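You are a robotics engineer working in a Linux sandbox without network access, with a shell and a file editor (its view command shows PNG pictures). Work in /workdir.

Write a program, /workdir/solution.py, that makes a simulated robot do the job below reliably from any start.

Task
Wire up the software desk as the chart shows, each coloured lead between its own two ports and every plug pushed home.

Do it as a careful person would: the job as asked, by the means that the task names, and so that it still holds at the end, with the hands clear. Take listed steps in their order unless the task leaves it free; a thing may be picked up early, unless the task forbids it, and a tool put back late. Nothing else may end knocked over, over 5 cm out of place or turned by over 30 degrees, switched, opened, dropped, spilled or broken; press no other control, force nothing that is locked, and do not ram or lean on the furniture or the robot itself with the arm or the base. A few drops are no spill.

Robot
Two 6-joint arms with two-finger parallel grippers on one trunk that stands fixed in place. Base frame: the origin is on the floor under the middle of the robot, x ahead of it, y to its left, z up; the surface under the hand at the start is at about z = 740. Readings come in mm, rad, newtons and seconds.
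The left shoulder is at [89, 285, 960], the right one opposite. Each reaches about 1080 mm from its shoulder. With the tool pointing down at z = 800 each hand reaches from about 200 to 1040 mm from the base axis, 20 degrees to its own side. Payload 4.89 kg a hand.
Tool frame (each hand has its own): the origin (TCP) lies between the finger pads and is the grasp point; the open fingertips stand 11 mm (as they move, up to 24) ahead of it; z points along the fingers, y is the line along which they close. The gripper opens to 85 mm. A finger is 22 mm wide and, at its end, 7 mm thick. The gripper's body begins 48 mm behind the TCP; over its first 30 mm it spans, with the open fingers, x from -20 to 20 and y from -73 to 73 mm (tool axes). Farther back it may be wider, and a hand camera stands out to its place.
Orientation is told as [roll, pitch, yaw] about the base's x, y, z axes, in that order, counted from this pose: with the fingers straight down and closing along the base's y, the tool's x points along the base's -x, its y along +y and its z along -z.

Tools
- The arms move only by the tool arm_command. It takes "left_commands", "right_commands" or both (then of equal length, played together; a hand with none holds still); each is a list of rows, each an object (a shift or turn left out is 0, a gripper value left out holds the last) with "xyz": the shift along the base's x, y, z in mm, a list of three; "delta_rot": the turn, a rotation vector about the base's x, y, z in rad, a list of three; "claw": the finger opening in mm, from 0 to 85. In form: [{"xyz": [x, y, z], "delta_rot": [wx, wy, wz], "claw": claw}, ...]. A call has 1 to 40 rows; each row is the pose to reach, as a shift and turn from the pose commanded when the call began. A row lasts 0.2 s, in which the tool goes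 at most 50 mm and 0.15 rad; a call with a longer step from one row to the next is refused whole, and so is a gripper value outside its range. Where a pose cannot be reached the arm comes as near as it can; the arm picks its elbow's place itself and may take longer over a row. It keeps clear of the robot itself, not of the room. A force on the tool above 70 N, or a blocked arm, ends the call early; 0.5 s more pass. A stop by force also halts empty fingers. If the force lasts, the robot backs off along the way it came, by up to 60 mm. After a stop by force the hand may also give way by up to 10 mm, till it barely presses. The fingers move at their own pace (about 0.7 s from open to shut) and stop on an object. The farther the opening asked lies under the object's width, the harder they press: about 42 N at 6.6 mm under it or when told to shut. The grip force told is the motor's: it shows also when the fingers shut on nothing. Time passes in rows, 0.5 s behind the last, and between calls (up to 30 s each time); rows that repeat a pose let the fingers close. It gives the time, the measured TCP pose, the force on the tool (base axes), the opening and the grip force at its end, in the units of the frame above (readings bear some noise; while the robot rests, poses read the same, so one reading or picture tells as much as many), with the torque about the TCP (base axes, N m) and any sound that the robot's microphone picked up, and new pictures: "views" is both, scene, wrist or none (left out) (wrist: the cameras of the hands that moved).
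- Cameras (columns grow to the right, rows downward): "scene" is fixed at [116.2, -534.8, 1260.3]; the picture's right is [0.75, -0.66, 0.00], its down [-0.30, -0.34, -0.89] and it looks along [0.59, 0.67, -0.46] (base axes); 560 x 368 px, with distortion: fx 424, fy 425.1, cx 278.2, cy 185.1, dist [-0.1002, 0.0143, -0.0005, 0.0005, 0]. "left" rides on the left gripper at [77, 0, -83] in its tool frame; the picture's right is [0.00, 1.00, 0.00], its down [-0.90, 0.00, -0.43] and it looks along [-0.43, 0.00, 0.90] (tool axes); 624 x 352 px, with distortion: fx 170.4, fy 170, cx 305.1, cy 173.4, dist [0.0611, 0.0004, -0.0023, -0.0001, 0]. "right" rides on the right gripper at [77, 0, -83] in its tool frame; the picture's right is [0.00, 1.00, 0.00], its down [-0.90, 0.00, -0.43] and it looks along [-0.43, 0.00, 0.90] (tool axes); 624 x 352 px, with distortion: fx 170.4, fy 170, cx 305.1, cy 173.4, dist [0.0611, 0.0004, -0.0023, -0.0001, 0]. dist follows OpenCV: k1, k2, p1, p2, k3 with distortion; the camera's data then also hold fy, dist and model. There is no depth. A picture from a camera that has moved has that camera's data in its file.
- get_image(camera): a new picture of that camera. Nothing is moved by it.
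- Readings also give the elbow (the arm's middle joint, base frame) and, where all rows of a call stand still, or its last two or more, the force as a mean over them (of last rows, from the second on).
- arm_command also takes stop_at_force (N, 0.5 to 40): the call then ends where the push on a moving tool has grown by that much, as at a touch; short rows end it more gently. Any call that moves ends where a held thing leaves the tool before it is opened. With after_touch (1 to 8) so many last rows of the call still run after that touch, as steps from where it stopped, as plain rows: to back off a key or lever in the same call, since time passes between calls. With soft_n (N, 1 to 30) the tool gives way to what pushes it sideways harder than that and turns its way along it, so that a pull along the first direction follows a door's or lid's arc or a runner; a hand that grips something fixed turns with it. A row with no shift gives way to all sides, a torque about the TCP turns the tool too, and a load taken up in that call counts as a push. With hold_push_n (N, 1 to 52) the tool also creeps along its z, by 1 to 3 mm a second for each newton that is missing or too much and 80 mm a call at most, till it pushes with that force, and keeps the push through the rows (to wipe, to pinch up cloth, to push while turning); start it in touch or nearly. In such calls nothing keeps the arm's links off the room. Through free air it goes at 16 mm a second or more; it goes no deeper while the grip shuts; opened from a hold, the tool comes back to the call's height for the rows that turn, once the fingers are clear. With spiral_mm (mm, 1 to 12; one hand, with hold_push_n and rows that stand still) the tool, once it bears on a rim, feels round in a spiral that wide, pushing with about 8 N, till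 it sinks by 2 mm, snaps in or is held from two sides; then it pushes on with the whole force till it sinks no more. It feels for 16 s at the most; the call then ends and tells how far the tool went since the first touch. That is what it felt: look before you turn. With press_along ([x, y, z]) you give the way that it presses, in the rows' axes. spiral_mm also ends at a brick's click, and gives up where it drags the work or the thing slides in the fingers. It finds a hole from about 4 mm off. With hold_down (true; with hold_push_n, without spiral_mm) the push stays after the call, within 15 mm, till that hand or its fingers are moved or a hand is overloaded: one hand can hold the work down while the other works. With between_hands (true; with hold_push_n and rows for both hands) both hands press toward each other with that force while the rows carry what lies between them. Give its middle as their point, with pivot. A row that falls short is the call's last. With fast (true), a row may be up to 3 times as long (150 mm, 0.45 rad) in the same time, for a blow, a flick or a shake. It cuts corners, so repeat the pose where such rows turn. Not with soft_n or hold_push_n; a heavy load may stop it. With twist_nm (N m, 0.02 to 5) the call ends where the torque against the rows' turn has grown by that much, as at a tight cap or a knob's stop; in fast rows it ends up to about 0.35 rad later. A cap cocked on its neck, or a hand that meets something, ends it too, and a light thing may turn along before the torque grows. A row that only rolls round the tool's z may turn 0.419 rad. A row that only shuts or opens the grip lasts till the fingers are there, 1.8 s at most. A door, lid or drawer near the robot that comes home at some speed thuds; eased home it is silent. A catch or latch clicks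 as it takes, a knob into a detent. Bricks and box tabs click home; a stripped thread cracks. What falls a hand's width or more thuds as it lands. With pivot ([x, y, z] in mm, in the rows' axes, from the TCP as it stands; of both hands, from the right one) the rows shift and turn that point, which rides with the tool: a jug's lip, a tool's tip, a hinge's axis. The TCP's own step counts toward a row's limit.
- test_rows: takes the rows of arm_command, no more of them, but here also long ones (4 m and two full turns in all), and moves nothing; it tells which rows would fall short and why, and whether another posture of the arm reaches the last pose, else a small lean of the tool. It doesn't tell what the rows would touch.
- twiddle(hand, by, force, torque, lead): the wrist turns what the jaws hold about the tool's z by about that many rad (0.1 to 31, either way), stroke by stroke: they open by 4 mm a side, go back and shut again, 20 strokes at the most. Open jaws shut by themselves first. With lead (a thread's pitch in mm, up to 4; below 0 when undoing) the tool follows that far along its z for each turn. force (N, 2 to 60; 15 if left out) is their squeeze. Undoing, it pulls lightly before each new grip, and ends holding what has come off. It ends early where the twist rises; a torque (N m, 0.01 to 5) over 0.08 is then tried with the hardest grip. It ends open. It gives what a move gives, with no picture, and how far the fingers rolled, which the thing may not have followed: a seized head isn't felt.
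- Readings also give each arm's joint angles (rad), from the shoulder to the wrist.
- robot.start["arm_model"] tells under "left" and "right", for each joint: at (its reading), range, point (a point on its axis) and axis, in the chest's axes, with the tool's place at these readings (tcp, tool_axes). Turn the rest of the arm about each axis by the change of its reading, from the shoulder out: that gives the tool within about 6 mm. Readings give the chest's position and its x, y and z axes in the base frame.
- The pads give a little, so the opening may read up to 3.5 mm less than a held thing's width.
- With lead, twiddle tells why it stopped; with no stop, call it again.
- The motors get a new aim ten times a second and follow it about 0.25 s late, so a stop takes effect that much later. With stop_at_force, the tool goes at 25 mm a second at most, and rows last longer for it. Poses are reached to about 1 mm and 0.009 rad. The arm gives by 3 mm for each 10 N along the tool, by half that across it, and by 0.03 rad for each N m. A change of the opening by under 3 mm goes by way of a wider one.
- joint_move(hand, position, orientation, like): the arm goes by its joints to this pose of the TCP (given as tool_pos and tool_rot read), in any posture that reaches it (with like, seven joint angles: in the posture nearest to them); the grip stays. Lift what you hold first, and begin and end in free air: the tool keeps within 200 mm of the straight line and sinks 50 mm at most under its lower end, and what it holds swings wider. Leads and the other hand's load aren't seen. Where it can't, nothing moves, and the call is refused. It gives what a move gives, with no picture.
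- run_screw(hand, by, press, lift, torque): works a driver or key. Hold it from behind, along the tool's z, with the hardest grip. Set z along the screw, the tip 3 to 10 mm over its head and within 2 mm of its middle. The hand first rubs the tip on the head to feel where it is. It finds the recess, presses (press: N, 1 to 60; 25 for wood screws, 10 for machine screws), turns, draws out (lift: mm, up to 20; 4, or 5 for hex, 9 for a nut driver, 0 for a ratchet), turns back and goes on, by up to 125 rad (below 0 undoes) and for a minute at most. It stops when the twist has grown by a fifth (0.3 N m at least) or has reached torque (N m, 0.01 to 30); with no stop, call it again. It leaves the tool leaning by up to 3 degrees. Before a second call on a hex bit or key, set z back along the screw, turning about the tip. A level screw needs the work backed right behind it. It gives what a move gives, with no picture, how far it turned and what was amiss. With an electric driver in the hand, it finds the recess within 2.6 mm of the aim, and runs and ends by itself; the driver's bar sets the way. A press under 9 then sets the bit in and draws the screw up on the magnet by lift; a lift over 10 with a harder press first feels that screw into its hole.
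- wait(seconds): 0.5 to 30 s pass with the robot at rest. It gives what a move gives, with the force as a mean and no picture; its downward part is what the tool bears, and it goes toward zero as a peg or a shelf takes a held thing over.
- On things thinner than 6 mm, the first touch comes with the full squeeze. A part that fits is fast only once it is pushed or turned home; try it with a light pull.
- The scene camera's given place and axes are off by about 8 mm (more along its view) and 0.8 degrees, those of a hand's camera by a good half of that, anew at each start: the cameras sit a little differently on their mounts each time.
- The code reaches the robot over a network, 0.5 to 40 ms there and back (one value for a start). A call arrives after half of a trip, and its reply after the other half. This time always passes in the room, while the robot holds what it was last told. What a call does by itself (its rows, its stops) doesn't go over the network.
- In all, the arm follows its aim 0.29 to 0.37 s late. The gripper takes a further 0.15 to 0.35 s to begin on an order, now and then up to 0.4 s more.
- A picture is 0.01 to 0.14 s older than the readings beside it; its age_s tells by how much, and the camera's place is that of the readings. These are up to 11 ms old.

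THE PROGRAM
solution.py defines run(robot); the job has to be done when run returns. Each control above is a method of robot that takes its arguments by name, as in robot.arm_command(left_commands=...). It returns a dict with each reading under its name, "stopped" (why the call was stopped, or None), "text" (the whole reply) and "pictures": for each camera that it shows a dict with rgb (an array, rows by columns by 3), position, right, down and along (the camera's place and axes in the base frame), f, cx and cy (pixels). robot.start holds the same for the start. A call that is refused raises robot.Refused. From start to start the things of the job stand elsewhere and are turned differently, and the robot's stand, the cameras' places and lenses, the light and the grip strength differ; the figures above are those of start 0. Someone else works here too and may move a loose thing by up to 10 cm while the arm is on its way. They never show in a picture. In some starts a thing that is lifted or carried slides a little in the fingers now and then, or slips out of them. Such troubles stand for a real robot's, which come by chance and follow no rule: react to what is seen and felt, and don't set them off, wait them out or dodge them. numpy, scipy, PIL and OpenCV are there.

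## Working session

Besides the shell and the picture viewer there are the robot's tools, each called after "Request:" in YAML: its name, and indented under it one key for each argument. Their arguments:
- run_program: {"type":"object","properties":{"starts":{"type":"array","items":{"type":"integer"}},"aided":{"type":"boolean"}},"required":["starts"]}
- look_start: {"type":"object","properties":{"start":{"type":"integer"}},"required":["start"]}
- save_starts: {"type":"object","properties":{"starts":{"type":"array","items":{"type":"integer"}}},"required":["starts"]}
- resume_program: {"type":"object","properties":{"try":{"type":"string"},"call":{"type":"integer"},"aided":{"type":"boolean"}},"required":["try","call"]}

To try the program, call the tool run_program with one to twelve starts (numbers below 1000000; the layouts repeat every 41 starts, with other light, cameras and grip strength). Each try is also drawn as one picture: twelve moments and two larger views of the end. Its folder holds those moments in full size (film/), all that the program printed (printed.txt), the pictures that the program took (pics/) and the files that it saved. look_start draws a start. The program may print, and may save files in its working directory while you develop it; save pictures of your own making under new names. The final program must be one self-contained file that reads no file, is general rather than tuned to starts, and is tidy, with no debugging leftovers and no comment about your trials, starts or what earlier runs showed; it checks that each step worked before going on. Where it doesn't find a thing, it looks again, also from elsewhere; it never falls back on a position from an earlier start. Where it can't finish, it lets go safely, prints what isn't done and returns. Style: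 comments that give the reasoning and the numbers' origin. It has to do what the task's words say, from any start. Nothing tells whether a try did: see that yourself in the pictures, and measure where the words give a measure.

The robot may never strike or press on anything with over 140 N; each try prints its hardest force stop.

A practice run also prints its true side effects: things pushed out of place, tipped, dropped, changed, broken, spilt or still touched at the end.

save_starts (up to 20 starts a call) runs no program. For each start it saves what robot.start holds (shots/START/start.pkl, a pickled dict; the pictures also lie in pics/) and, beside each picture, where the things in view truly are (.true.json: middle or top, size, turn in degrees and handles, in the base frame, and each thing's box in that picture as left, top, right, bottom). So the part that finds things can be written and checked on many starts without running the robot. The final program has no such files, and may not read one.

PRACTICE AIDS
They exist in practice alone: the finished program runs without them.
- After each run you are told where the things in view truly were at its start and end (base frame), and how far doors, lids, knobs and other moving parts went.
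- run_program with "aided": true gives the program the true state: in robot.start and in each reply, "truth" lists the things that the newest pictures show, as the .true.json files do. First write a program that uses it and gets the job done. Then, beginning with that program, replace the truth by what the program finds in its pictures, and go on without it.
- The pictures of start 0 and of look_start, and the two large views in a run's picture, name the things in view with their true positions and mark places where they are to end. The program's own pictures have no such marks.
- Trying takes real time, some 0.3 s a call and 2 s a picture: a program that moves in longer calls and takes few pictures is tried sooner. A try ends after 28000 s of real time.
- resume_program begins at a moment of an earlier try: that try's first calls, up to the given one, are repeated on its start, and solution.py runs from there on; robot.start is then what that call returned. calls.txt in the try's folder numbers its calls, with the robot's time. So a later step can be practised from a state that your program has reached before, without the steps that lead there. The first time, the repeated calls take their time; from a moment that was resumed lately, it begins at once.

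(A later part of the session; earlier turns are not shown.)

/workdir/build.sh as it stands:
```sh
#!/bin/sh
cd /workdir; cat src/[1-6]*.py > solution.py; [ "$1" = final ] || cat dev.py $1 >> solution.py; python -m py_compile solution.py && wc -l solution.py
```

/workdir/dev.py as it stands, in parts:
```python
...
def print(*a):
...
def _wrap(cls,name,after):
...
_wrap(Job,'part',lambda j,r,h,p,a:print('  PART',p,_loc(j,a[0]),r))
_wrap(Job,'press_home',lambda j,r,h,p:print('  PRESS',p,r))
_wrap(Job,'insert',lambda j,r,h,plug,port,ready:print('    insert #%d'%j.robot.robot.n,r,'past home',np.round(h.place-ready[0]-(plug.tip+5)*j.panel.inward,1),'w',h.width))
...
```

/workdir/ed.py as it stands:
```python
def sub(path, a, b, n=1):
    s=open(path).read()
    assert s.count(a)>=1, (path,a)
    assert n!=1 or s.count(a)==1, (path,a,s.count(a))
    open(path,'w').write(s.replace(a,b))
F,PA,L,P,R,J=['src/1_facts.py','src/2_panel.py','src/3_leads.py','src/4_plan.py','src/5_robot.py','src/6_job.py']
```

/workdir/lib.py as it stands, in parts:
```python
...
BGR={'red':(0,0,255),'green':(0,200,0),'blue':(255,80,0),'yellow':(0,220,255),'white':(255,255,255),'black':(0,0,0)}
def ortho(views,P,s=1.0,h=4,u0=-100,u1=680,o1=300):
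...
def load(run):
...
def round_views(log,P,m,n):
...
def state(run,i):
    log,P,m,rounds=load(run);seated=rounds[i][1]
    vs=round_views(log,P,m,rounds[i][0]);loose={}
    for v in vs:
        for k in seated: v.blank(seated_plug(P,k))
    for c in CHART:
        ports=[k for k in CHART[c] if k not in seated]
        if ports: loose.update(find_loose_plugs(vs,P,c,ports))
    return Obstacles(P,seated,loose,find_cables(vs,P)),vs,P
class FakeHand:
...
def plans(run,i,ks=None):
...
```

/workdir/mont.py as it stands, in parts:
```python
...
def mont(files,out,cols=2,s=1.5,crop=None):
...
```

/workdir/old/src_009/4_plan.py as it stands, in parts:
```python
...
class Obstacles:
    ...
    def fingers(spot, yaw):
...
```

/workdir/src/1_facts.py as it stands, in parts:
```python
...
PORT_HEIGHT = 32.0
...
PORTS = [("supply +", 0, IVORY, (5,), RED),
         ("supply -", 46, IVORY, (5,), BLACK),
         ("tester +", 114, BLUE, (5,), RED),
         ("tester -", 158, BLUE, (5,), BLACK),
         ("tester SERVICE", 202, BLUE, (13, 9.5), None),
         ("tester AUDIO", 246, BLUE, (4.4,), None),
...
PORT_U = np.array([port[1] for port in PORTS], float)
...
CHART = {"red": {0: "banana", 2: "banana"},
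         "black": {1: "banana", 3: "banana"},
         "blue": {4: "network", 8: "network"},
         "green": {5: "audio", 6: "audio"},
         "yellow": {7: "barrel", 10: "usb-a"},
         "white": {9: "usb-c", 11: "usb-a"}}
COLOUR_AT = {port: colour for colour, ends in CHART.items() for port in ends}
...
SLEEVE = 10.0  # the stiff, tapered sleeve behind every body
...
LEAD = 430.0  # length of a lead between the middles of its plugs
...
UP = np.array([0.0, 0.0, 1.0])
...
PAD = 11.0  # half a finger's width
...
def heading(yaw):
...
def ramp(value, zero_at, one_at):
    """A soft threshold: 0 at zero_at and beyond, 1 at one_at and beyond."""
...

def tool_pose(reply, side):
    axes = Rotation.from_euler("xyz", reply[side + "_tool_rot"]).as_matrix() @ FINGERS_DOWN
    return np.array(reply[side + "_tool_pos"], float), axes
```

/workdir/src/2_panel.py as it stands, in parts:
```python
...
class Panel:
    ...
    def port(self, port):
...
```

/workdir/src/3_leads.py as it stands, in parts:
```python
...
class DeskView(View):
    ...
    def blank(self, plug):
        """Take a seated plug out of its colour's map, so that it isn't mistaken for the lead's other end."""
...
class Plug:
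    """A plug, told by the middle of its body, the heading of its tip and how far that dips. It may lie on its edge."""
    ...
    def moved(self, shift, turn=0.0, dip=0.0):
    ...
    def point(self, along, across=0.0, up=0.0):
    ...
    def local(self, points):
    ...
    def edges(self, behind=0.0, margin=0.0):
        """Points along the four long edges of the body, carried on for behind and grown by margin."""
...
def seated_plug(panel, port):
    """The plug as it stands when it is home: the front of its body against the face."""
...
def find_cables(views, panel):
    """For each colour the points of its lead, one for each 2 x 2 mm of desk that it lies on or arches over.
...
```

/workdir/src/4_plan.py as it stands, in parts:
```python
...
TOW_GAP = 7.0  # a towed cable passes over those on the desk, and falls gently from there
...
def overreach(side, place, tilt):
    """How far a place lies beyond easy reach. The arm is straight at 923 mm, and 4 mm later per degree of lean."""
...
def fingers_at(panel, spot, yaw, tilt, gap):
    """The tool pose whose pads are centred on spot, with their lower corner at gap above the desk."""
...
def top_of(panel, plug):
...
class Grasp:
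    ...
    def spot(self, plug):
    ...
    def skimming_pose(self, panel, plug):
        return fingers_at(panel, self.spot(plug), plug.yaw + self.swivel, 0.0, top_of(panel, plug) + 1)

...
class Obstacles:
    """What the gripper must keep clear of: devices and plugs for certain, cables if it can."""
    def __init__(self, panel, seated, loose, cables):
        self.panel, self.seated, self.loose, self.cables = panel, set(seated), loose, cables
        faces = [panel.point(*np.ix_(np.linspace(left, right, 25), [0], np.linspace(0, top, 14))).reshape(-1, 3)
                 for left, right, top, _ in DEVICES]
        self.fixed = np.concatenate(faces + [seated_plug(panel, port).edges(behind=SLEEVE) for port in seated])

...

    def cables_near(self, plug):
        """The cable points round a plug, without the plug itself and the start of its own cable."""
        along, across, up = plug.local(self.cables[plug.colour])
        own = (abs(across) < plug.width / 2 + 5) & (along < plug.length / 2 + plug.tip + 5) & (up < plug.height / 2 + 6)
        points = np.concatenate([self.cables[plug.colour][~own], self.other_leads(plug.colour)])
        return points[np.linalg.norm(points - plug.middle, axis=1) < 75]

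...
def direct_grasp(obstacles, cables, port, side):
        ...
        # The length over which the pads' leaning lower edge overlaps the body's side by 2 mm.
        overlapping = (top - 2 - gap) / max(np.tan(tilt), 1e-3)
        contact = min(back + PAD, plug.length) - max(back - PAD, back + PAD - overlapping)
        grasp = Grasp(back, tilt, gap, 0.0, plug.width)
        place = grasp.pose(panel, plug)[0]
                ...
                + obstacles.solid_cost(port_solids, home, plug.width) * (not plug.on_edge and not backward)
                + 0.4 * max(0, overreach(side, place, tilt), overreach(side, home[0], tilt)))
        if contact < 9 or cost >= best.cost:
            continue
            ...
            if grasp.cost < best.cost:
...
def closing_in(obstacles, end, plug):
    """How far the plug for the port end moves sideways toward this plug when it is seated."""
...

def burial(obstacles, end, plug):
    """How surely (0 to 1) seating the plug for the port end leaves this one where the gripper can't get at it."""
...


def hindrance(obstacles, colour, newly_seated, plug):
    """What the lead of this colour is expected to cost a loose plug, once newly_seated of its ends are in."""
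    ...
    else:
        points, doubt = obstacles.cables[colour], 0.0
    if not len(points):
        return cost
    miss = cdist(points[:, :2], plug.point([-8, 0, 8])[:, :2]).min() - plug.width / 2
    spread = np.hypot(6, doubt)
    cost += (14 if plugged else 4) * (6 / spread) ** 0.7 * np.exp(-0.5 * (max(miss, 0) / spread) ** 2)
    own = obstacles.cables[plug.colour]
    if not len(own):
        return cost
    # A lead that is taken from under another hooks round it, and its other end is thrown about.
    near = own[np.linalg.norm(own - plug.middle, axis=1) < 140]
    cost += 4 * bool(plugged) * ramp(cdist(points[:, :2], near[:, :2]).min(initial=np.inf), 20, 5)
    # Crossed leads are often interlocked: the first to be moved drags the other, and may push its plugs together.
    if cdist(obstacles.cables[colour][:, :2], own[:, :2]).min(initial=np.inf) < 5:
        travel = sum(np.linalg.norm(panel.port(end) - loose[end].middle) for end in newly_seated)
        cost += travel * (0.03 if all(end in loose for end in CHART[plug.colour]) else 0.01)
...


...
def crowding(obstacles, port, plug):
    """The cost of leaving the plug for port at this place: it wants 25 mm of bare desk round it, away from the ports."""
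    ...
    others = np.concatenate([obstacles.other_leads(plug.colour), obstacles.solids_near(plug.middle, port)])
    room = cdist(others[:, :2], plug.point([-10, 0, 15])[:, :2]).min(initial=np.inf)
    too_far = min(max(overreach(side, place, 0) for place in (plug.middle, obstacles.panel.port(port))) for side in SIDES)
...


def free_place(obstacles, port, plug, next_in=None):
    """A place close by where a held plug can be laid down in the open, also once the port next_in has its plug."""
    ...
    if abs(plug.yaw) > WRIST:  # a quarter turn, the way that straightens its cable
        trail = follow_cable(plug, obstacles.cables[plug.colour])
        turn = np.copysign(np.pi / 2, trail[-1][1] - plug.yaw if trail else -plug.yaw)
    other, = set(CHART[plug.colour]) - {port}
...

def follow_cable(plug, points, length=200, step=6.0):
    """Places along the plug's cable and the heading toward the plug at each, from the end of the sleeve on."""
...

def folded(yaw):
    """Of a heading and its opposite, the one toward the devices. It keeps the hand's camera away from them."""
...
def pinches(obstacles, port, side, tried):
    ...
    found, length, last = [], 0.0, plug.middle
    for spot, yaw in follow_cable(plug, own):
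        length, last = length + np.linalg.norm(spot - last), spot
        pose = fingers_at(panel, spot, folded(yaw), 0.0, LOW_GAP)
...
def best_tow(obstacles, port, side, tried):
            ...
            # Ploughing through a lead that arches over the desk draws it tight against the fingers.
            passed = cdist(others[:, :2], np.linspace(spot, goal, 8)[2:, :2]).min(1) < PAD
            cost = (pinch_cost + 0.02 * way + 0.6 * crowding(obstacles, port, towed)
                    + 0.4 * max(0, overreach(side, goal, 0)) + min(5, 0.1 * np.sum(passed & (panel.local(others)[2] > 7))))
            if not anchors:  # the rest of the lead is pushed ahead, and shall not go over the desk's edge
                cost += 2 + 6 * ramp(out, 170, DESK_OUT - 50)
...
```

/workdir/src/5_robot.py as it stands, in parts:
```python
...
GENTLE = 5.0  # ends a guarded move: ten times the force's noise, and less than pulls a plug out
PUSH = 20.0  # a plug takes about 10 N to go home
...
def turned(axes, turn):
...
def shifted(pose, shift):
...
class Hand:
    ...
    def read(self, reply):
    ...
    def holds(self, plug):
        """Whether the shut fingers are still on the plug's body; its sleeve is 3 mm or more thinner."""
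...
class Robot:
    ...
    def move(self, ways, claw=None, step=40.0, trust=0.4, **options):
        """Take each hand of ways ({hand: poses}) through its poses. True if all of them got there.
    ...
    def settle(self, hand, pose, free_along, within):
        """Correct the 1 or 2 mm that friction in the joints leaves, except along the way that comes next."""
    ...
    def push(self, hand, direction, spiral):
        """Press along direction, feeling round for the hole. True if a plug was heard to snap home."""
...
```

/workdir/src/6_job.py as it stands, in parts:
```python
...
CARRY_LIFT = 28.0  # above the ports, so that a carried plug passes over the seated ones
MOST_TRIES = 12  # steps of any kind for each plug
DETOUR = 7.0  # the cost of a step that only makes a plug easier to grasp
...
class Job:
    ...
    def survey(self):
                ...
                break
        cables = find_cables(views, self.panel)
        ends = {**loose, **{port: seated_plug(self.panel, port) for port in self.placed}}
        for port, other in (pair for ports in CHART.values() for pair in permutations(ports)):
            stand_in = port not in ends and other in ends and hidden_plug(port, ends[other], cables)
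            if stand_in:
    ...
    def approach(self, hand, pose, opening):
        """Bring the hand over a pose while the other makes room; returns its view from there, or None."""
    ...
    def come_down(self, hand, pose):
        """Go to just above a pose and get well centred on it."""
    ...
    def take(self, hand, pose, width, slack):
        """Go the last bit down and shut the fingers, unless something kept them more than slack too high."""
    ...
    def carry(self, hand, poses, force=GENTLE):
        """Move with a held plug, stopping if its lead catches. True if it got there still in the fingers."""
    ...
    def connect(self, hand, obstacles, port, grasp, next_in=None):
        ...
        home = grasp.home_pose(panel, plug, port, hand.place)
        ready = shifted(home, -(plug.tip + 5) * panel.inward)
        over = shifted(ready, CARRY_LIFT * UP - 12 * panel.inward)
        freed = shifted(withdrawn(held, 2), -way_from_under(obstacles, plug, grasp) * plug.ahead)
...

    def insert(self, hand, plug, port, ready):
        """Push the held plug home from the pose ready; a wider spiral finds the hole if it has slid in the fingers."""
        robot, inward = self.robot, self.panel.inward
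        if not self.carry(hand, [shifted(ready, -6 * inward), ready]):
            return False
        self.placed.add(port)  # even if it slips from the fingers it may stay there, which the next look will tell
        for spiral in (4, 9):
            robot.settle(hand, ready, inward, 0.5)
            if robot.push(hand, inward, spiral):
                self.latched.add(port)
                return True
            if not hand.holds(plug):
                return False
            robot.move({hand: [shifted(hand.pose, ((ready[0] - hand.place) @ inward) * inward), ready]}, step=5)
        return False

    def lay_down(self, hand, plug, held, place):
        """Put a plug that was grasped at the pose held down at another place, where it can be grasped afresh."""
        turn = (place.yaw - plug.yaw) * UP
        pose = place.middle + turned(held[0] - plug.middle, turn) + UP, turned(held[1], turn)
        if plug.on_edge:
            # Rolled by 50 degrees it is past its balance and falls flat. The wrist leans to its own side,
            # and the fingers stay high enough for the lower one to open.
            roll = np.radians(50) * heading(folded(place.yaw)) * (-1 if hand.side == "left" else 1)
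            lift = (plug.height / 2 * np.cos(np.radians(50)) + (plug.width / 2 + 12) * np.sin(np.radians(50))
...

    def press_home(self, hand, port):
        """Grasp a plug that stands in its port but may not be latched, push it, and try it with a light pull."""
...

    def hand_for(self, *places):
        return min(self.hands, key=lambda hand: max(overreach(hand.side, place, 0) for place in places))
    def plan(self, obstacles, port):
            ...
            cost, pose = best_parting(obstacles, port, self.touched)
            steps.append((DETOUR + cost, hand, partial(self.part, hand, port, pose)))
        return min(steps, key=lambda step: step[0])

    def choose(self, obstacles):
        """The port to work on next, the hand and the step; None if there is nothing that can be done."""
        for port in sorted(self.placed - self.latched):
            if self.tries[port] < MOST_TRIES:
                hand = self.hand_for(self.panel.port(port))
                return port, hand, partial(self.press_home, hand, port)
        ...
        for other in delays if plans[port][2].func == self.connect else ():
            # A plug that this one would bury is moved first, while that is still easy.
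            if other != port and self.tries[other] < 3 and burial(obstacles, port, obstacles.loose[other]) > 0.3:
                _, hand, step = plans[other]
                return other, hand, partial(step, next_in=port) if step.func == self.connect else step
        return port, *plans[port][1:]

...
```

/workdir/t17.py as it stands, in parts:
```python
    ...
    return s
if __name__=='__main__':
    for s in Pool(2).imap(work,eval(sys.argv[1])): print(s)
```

View /workdir/v/a.png

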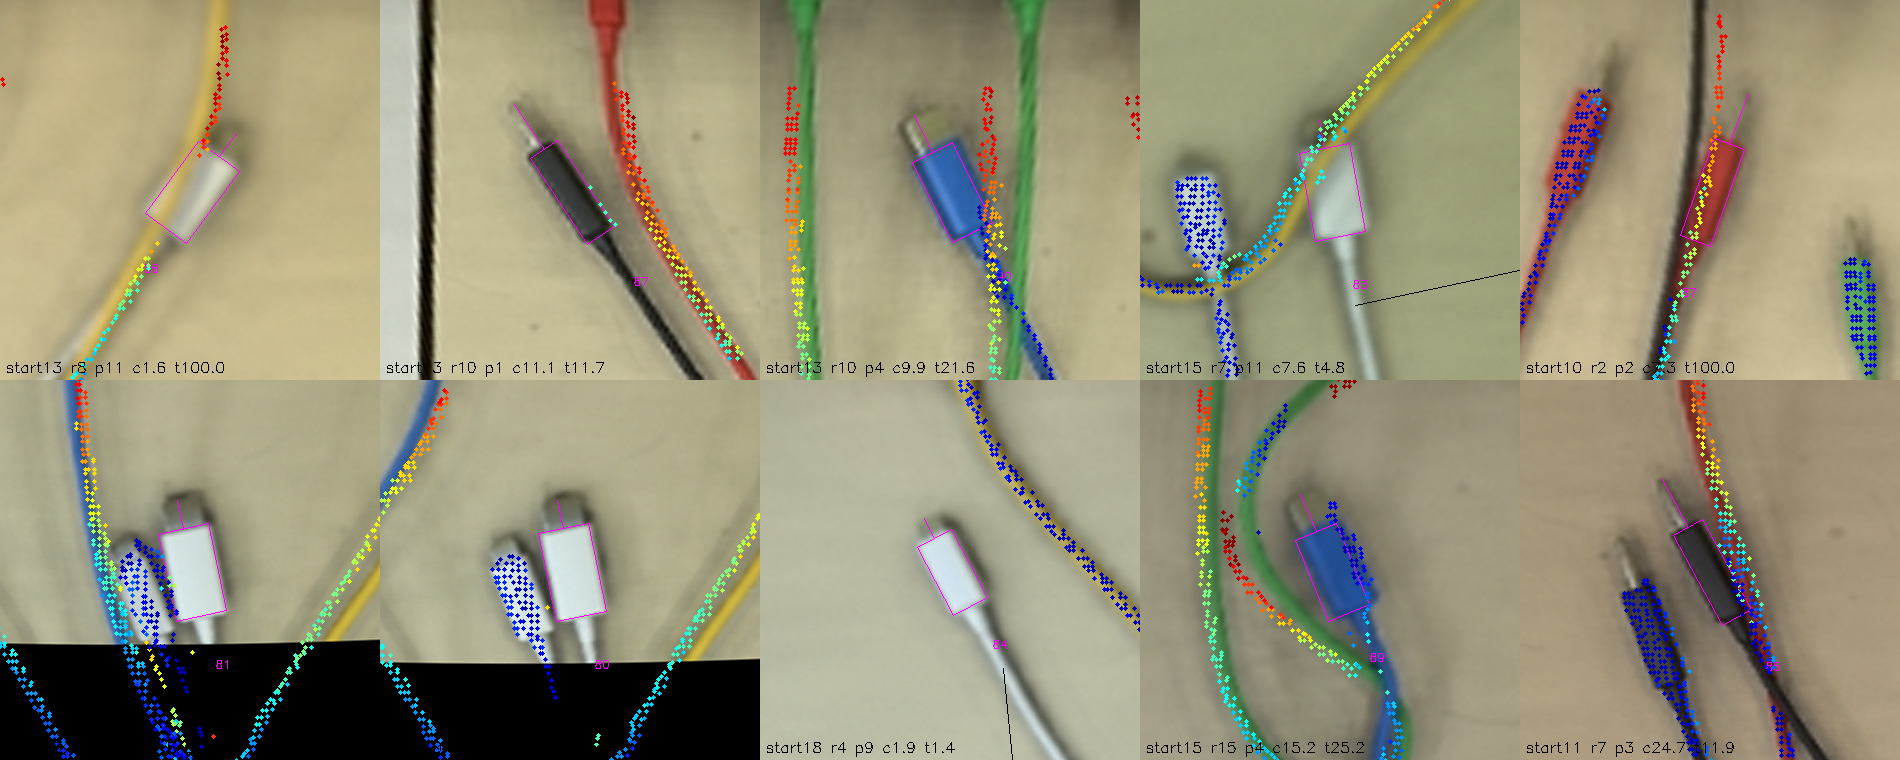

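```bash
cd /workdir && cp -r src old/src_017 && python - <<'EOF'
exec(open('ed.py').read())
# ---- move follow_cable / hidden_plug to the perception part
s=open(P).read()
a=s.index('def follow_cable(');b=s.index('def folded(')
open(P,'w').write(s[:a]+s[b:])
s=open(L).read().rstrip('\n')
s+='''


def follow_cable(plug, points, length=LEAD, step=6.0):
    """Places along the plug's cable and the heading toward the plug at each, from the end of the sleeve on."""
    place, yaw, unseen = plug.point(-plug.length / 2 - SLEEVE), plug.yaw, 0
    trail = [(place, yaw)]
    for _ in range(int(length / step)):
        q = points - place
        back, aside = -q @ heading(yaw), q @ heading(yaw + np.pi / 2)
        ahead = (back > step / 2) & (back < 2.5 * step) & (abs(aside) < 3 + 0.5 * back) & (abs(q[:, 2]) < 10 + 2 * unseen)
        unseen = 0 if ahead.sum() > 2 else unseen + 1
        if unseen > 5:  # it may be hidden or blurred over a plug's length
            break
        if not unseen:
            yaw -= np.arctan2(aside[ahead].mean(), back[ahead].mean())
            place = place + 0.5 * np.median(q[ahead, 2]) * UP
        place = place - step * heading(yaw)
        if not unseen:
            trail.append((place, yaw))
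    return trail


def mend_cables(cables, plugs):
    """Follow the leads from their plugs, to fill their gaps and to tell them from shadows and glints."""
    mended = {}
    for colour, points in cables.items():
        ends = [plug for plug in plugs if plug.colour == colour]
        trails = [[place for place, _ in follow_cable(end, points)] for end in ends]
        course = np.concatenate([np.zeros((0, 3))] + [np.linspace(a, b, int(np.linalg.norm(b - a)))
                                                      for trail in trails for a, b in zip(trail, trail[1:])])
        if colour in ("black", "white"):  # off its course, what runs along another lead is that one's shadow or gloss
            others = np.concatenate([theirs for name, theirs in cables.items() if name != colour])
            own = np.concatenate([course] + [end.edges() for end in ends])
            points = points[(distance_to(points, own) < 7) | (distance_to(points, others) > 9)]
        gaps = course[distance_to(course, points) > 4]
        mended[colour] = np.concatenate([points, gaps[np.unique(gaps // 1.5, axis=0, return_index=True)[1]]])
    return mended


def hidden_plug(port, other_end, cables):
    """A stand-in for a plug that can't be seen: where its cable, followed from the other end, goes out of sight."""
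    colour = COLOUR_AT[port]
    trail = follow_cable(other_end, cables[colour])
    if len(trail) < 15:
        return None
    place, yaw = trail[-1]
    return Plug(colour, CHART[colour][port], place - 25 * heading(yaw), yaw + np.pi)


'''
open(L,'w').write(s)
sub(F,'''def tool_pose(''','''def distance_to(points, others):
    """How far each point is from the nearest of the others, seen from above."""
    return cdist(points[:, :2], others[:, :2]).min(1, initial=np.inf)


def tool_pose(''')
sub(P,'''        turn = np.copysign(np.pi / 2, trail[-1][1] - plug.yaw if trail else -plug.yaw)''',
'''        turn = np.copysign(np.pi / 2, trail[-1][1] - plug.yaw)''')
sub(P,'''trail = follow_cable(plug, obstacles.cables[plug.colour])''','''trail = follow_cable(plug, obstacles.cables[plug.colour], 200)''')
sub(P,'''    for spot, yaw in follow_cable(plug, own):
''','''    for spot, yaw in follow_cable(plug, own, 135):  # farther along, the rest of the lead leaves no room to tow
''')
sub(P,'''        return fingers_at(panel, self.spot(plug), plug.yaw + self.swivel, 0.0, top_of(panel, plug) + 1)''',
'''        highest = top_of(panel, plug) + plug.length / 2 * abs(np.sin(plug.dip))
        return fingers_at(panel, self.spot(plug), plug.yaw + self.swivel, 0.0, highest + 1)''')
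sub(P,'''                + 0.4 * max(0, overreach(side, place, tilt), overreach(side, home[0], tilt)))''',
'''                + 0.4 * max(0, overreach(side, place, tilt), overreach(side, home[0], tilt))
                + 0.3 * max(0, np.degrees(tilt + plug.dip) - 25))''')
sub(P,'''    def cables_near(self, plug):''','''    def crossing(self, colour, other):
        """Whether two leads cross. They are then often interlocked, and the first to be moved drags the other."""
        return bool(np.any(distance_to(self.cables[colour], self.cables[other]) < 5))

    def cables_near(self, plug):''')
sub(P,'''        self.fixed = np.concatenate(''','''        self.crossing = lru_cache(maxsize=None)(self.crossing)
        self.fixed = np.concatenate(''')
s=open(P).read()
a=s.index('def burial(');b=s.index('def hindrance(')
s=s[:a]+'''def under_ports(u, out, ports):
    """How surely (0 to 1) plugs in these ports keep the gripper from a plug at this place.

    A seated plug stands out by 42 mm with its sleeve, at a height where the gripper is 2 x 27 mm wide.
    """
    return ramp(abs(u - PORT_U[list(ports)]).min(initial=np.inf), 42, 30) * ramp(out, 68, 48)


def burial(obstacles, end, plug):
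    """How surely seating the plug for the port end leaves this one under a seated plug.

    Leads are stiff: the other end comes along toward the devices by up to half the way, unless the
    two are drawn apart, and the plugs of a crossed lead by about a quarter.
    """
    u, out, _ = obstacles.panel.local(plug.middle)
    drawn_in = max(obstacles.panel.local(obstacles.loose[end].middle)[1] - 16, 0)
    if COLOUR_AT[end] == plug.colour:
        share = 0.1 + 0.45 * ramp(closing_in(obstacles, end, plug), -130, 0)
    else:
        share = 0.25 * obstacles.crossing(COLOUR_AT[end], plug.colour)
    return under_ports(u, out - share * drawn_in, obstacles.seated | {end} if share else {end})


'''+s[b:]
open(P,'w').write(s)
sub(P,'''    # Crossed leads are often interlocked: the first to be moved drags the other, and may push its plugs together.
    if cdist(obstacles.cables[colour][:, :2], own[:, :2]).min(initial=np.inf) < 5:
''','''    if obstacles.crossing(colour, plug.colour):  # dragged along, two loose plugs are often pushed together
''')
sub(P,'''    if not len(points):
        return cost
    miss = cdist(points[:, :2], plug.point([-8, 0, 8])[:, :2]).min() - plug.width / 2
''','''    miss = distance_to(plug.point([-8, 0, 8]), points).min() - plug.width / 2
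''')
sub(P,'''    own = obstacles.cables[plug.colour]
    if not len(own):
        return cost
    # A lead that is taken from under another hooks round it, and its other end is thrown about.
    near = own[np.linalg.norm(own - plug.middle, axis=1) < 140]
    cost += 4 * bool(plugged) * ramp(cdist(points[:, :2], near[:, :2]).min(initial=np.inf), 20, 5)
''','''    # A lead that is taken from under another hooks round it, and its other end is thrown about.
    own = obstacles.cables[plug.colour]
    near = own[np.linalg.norm(own - plug.middle, axis=1) < 140]
    cost += 4 * bool(plugged) * ramp(distance_to(near, points).min(initial=np.inf), 20, 5)
''')
sub(P,'''    room = cdist(others[:, :2], plug.point([-10, 0, 15])[:, :2]).min(initial=np.inf)''','''    room = distance_to(plug.point([-10, 0, 15]), others).min()''')
sub(P,'''            passed = cdist(others[:, :2], np.linspace(spot, goal, 8)[2:, :2]).min(1) < PAD
            cost = (pinch_cost + 0.02 * way + 0.6 * crowding(obstacles, port, towed)
                    + 0.4 * max(0, overreach(side, goal, 0)) + min(5, 0.1 * np.sum(passed & (panel.local(others)[2] > 7))))
''','''            ploughed = (distance_to(others, np.linspace(spot, goal, 8)[2:]) < PAD) & (panel.local(others)[2] > TOW_GAP)
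            cost = (pinch_cost + 0.02 * way + 0.6 * crowding(obstacles, port, towed)
                    + 0.4 * max(0, overreach(side, goal, 0)) + min(8, 0.1 * ploughed.sum()))
''')
# ---- job
sub(J,'''        cables = find_cables(views, self.panel)
        ends = {**loose, **{port: seated_plug(self.panel, port) for port in self.placed}}
''','''        ends = {**loose, **{port: seated_plug(self.panel, port) for port in self.placed}}
        cables = mend_cables(find_cables(views, self.panel), ends.values())
''')
s=open(J).read()
a=s.index('    def insert(self');b=s.index('    def lay_down(')
s=s[:a]+'''    def insert(self, hand, plug, port, ready):
        """Push the held plug home from the pose ready. True if it snapped.

        The push tips the hand forward by 3 or 4 degrees, and a plug that points down by 5 jams, so it
        sets out with its nose up. The second try, with a wider spiral, allows for a slide in the fingers.
        """
        robot, inward = self.robot, self.panel.inward
        tip = self.panel.port(port) - TIP_GAP * inward
        for spiral, nose_up in ((4, 3), (9, 8)):
            turn = np.radians(nose_up) * self.panel.along
            start = tip + turned(ready[0] - tip, turn), turned(ready[1], turn)
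            if not self.carry(hand, [shifted(start, -6 * inward), start]):
                return False
            self.placed.add(port)  # even if it slips from the fingers it may stay there, which the next look will tell
            robot.settle(hand, start, inward, 0.5)
            if robot.push(hand, inward, spiral):
                self.latched.add(port)
                return True
            if not hand.holds(plug):
                return False
            robot.move({hand: [shifted(hand.pose, ((start[0] - hand.place) @ inward) * inward)]}, step=5)
        return False

'''+s[b:]
a=s.index('    def press_home(');b=s.index('    def hand_for(')
s=s[:a]+'''    def take_seated(self, hand, port):
        """Grasp a plug in its port just as it would be held had it come from the desk. True if it is held."""
        plug = seated_plug(self.panel, port)
        pose = fingers_at(self.panel, plug.point(plug.length / 2 - 21), plug.yaw, np.radians(15),
                          PORT_HEIGHT - plug.height / 2)
        return (self.approach(hand, pose, plug.width + 10) and self.come_down(hand, pose)
                and self.take(hand, pose, plug.width, 3) and hand.holds(plug))

    def press_home(self, hand, port):
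        """Grasp a plug that stands in its port but may not be latched, push it, and try it with a light pull."""
        inward, plug = self.panel.inward, seated_plug(self.panel, port)
        if not self.take_seated(hand, port):
            return "the fingers did not close on it at its port"
        if not self.robot.push(hand, inward, 2):
            home = hand.pose
            if self.robot.move({hand: [shifted(home, -8 * inward)]}, step=0.5, stop_at_force=GENTLE - 2):
                ready = shifted(home, -(plug.tip + TIP_GAP) * inward)
                return None if self.insert(hand, plug, port, ready) else "it did not snap home"
            self.robot.push(hand, inward, 2)
        self.latched.add(port)
        return None

    def unplug(self, hand, obstacles, port):
        """Pull a seated plug straight out and lay it down in the open, to get at one that lies under it."""
        inward, plug = self.panel.inward, seated_plug(self.panel, port)
        if not self.take_seated(hand, port):
            return f"the plug over it, at {PORTS[port][0]}, could not be grasped"
        held = hand.pose
        self.latched.discard(port)
        self.robot.move({hand: [shifted(held, -(plug.tip + 2 * TIP_GAP) * inward)]}, step=2, stop_at_force=PUSH)
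        self.pops = self.robot.heard.count("pop")
        if (held[0] - hand.place) @ inward < plug.tip or not hand.holds(plug):
            return f"the plug over it, at {PORTS[port][0]}, did not come out"
        self.placed.discard(port)
        self.carry(hand, [shifted(hand.aim, CARRY_LIFT * UP - 20 * inward)])
        lying = plug.moved((plug.height / 2 - PORT_HEIGHT) * UP - 70 * inward)
        self.lay_down(hand, plug, held, free_place(obstacles, port, lying))
        return None

'''+s[b:]
open(J,'w').write(s)
sub(J,'''(plug.tip + 5) * panel.inward)
        over''','''(plug.tip + TIP_GAP) * panel.inward)
        over''')
sub(J,'''MOST_TRIES =''','''TIP_GAP = 5.0  # between a plug's tip and the face when the push begins
MOST_TRIES =''')
sub(J,'''            steps.append((DETOUR + cost, hand, partial(self.part, hand, port, pose)))
''','''            steps.append((DETOUR + cost, hand, partial(self.part, hand, port, pose)))
            u, out, _ = self.panel.local(plug.middle)
            if under_ports(u, out, self.latched) > 0.3:  # undoing work is the last resort, once other steps have failed
                above = min(self.latched, key=lambda seated: abs(PORT_U[seated] - u))
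                hand = self.hand_for(self.panel.port(above))
                cost = max(6, 15 - 3 * self.tries[port])
                steps.append((DETOUR + cost, hand, partial(self.unplug, hand, obstacles, above)))
''')
sub(J,'''            # A plug that this one would bury is moved first, while that is still easy.
            if other != port and self.tries[other] < 3 and burial(obstacles, port, obstacles.loose[other]) > 0.3:
                _, hand, step = plans[other]
                return other, hand, partial(step, next_in=port) if step.func == self.connect else step
''','''            # A plug that this one would bury is dealt with first, while that is still easy.
            if other != port and burial(obstacles, port, obstacles.loose[other]) > 0.3:
                _, hand, step = plans[other]
                only_aside = step.func == self.connect and self.tries[other] < 2
                return other, hand, partial(step, next_in=port) if only_aside else step
''')
sub('dev.py','''_wrap(Job,'press_home',''','''_wrap(Job,'unplug',lambda j,r,h,o,p:print('  UNPLUG',p,r))
_wrap(Job,'press_home',''')
sub('lib.py','''    return Obstacles(P,seated,loose,find_cables(vs,P)),vs,P''','''    return Obstacles(P,seated,loose,mend_cables(find_cables(vs,P),list(loose.values())+[seated_plug(P,k) for k in seated])),vs,P''')
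sub('t10.py','''find_cables(vs,P))''','''mend_cables(find_cables(vs,P),list(loose.values())+[seated_plug(P,k) for k in seated]))''')
EOF
cat > t19.py <<'EOF'
exec(open('lib.py').read())
from multiprocessing import Pool
def work(a):
    run,i=a;log,P,m,rounds=load(run);seated=rounds[i][1]
    vs=round_views(log,P,m,rounds[i][0])
    for v in vs:
        for k in seated: v.blank(seated_plug(P,k))
    ends=[Plug(*x) for x in rounds[i][2].values()]+[seated_plug(P,k) for k in seated]
    raw=find_cables(vs,P);cab=mend_cables(raw,ends)
    im,px=ortho(vs,P,1.2,o1=300,u0=-90,u1=660);im=(im*0.35+120).astype(np.uint8)
    for c in CHART:
        R={tuple(p) for p in raw[c]};C={tuple(p) for p in cab[c]}
        for p in R&C: cv2.circle(im,tuple(px(p).tolist()),1,BGR[c],-1)
        for p in R-C: cv2.circle(im,tuple(px(p).tolist()),1,(255,255,0),-1)
        for p in C-R: cv2.circle(im,tuple(px(p).tolist()),2,(255,0,255),-1)
    cv2.putText(im,'%s r%d '%(run[4:],i)+' '.join('%s%d'%(e.colour[0]+e.colour[-1],len(follow_cable(e,raw[e.colour]))) for e in sorted(ends,key=lambda e:e.colour)),(5,im.shape[0]-6),0,.5,(0,0,0),1)
    return im
if __name__=='__main__':
    mont(Pool(2).map(work,eval(sys.argv[1])),'v/a.png',2,1)
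EOF
./build.sh; python t19.py "[('017_start13',8),('017_start17',10),('017_start17',14),('017_start15',15),('017_start3',14),('017_start11',7),('017_start10',9),('017_start18',11)]"
```

```text
1637 solution.py
```

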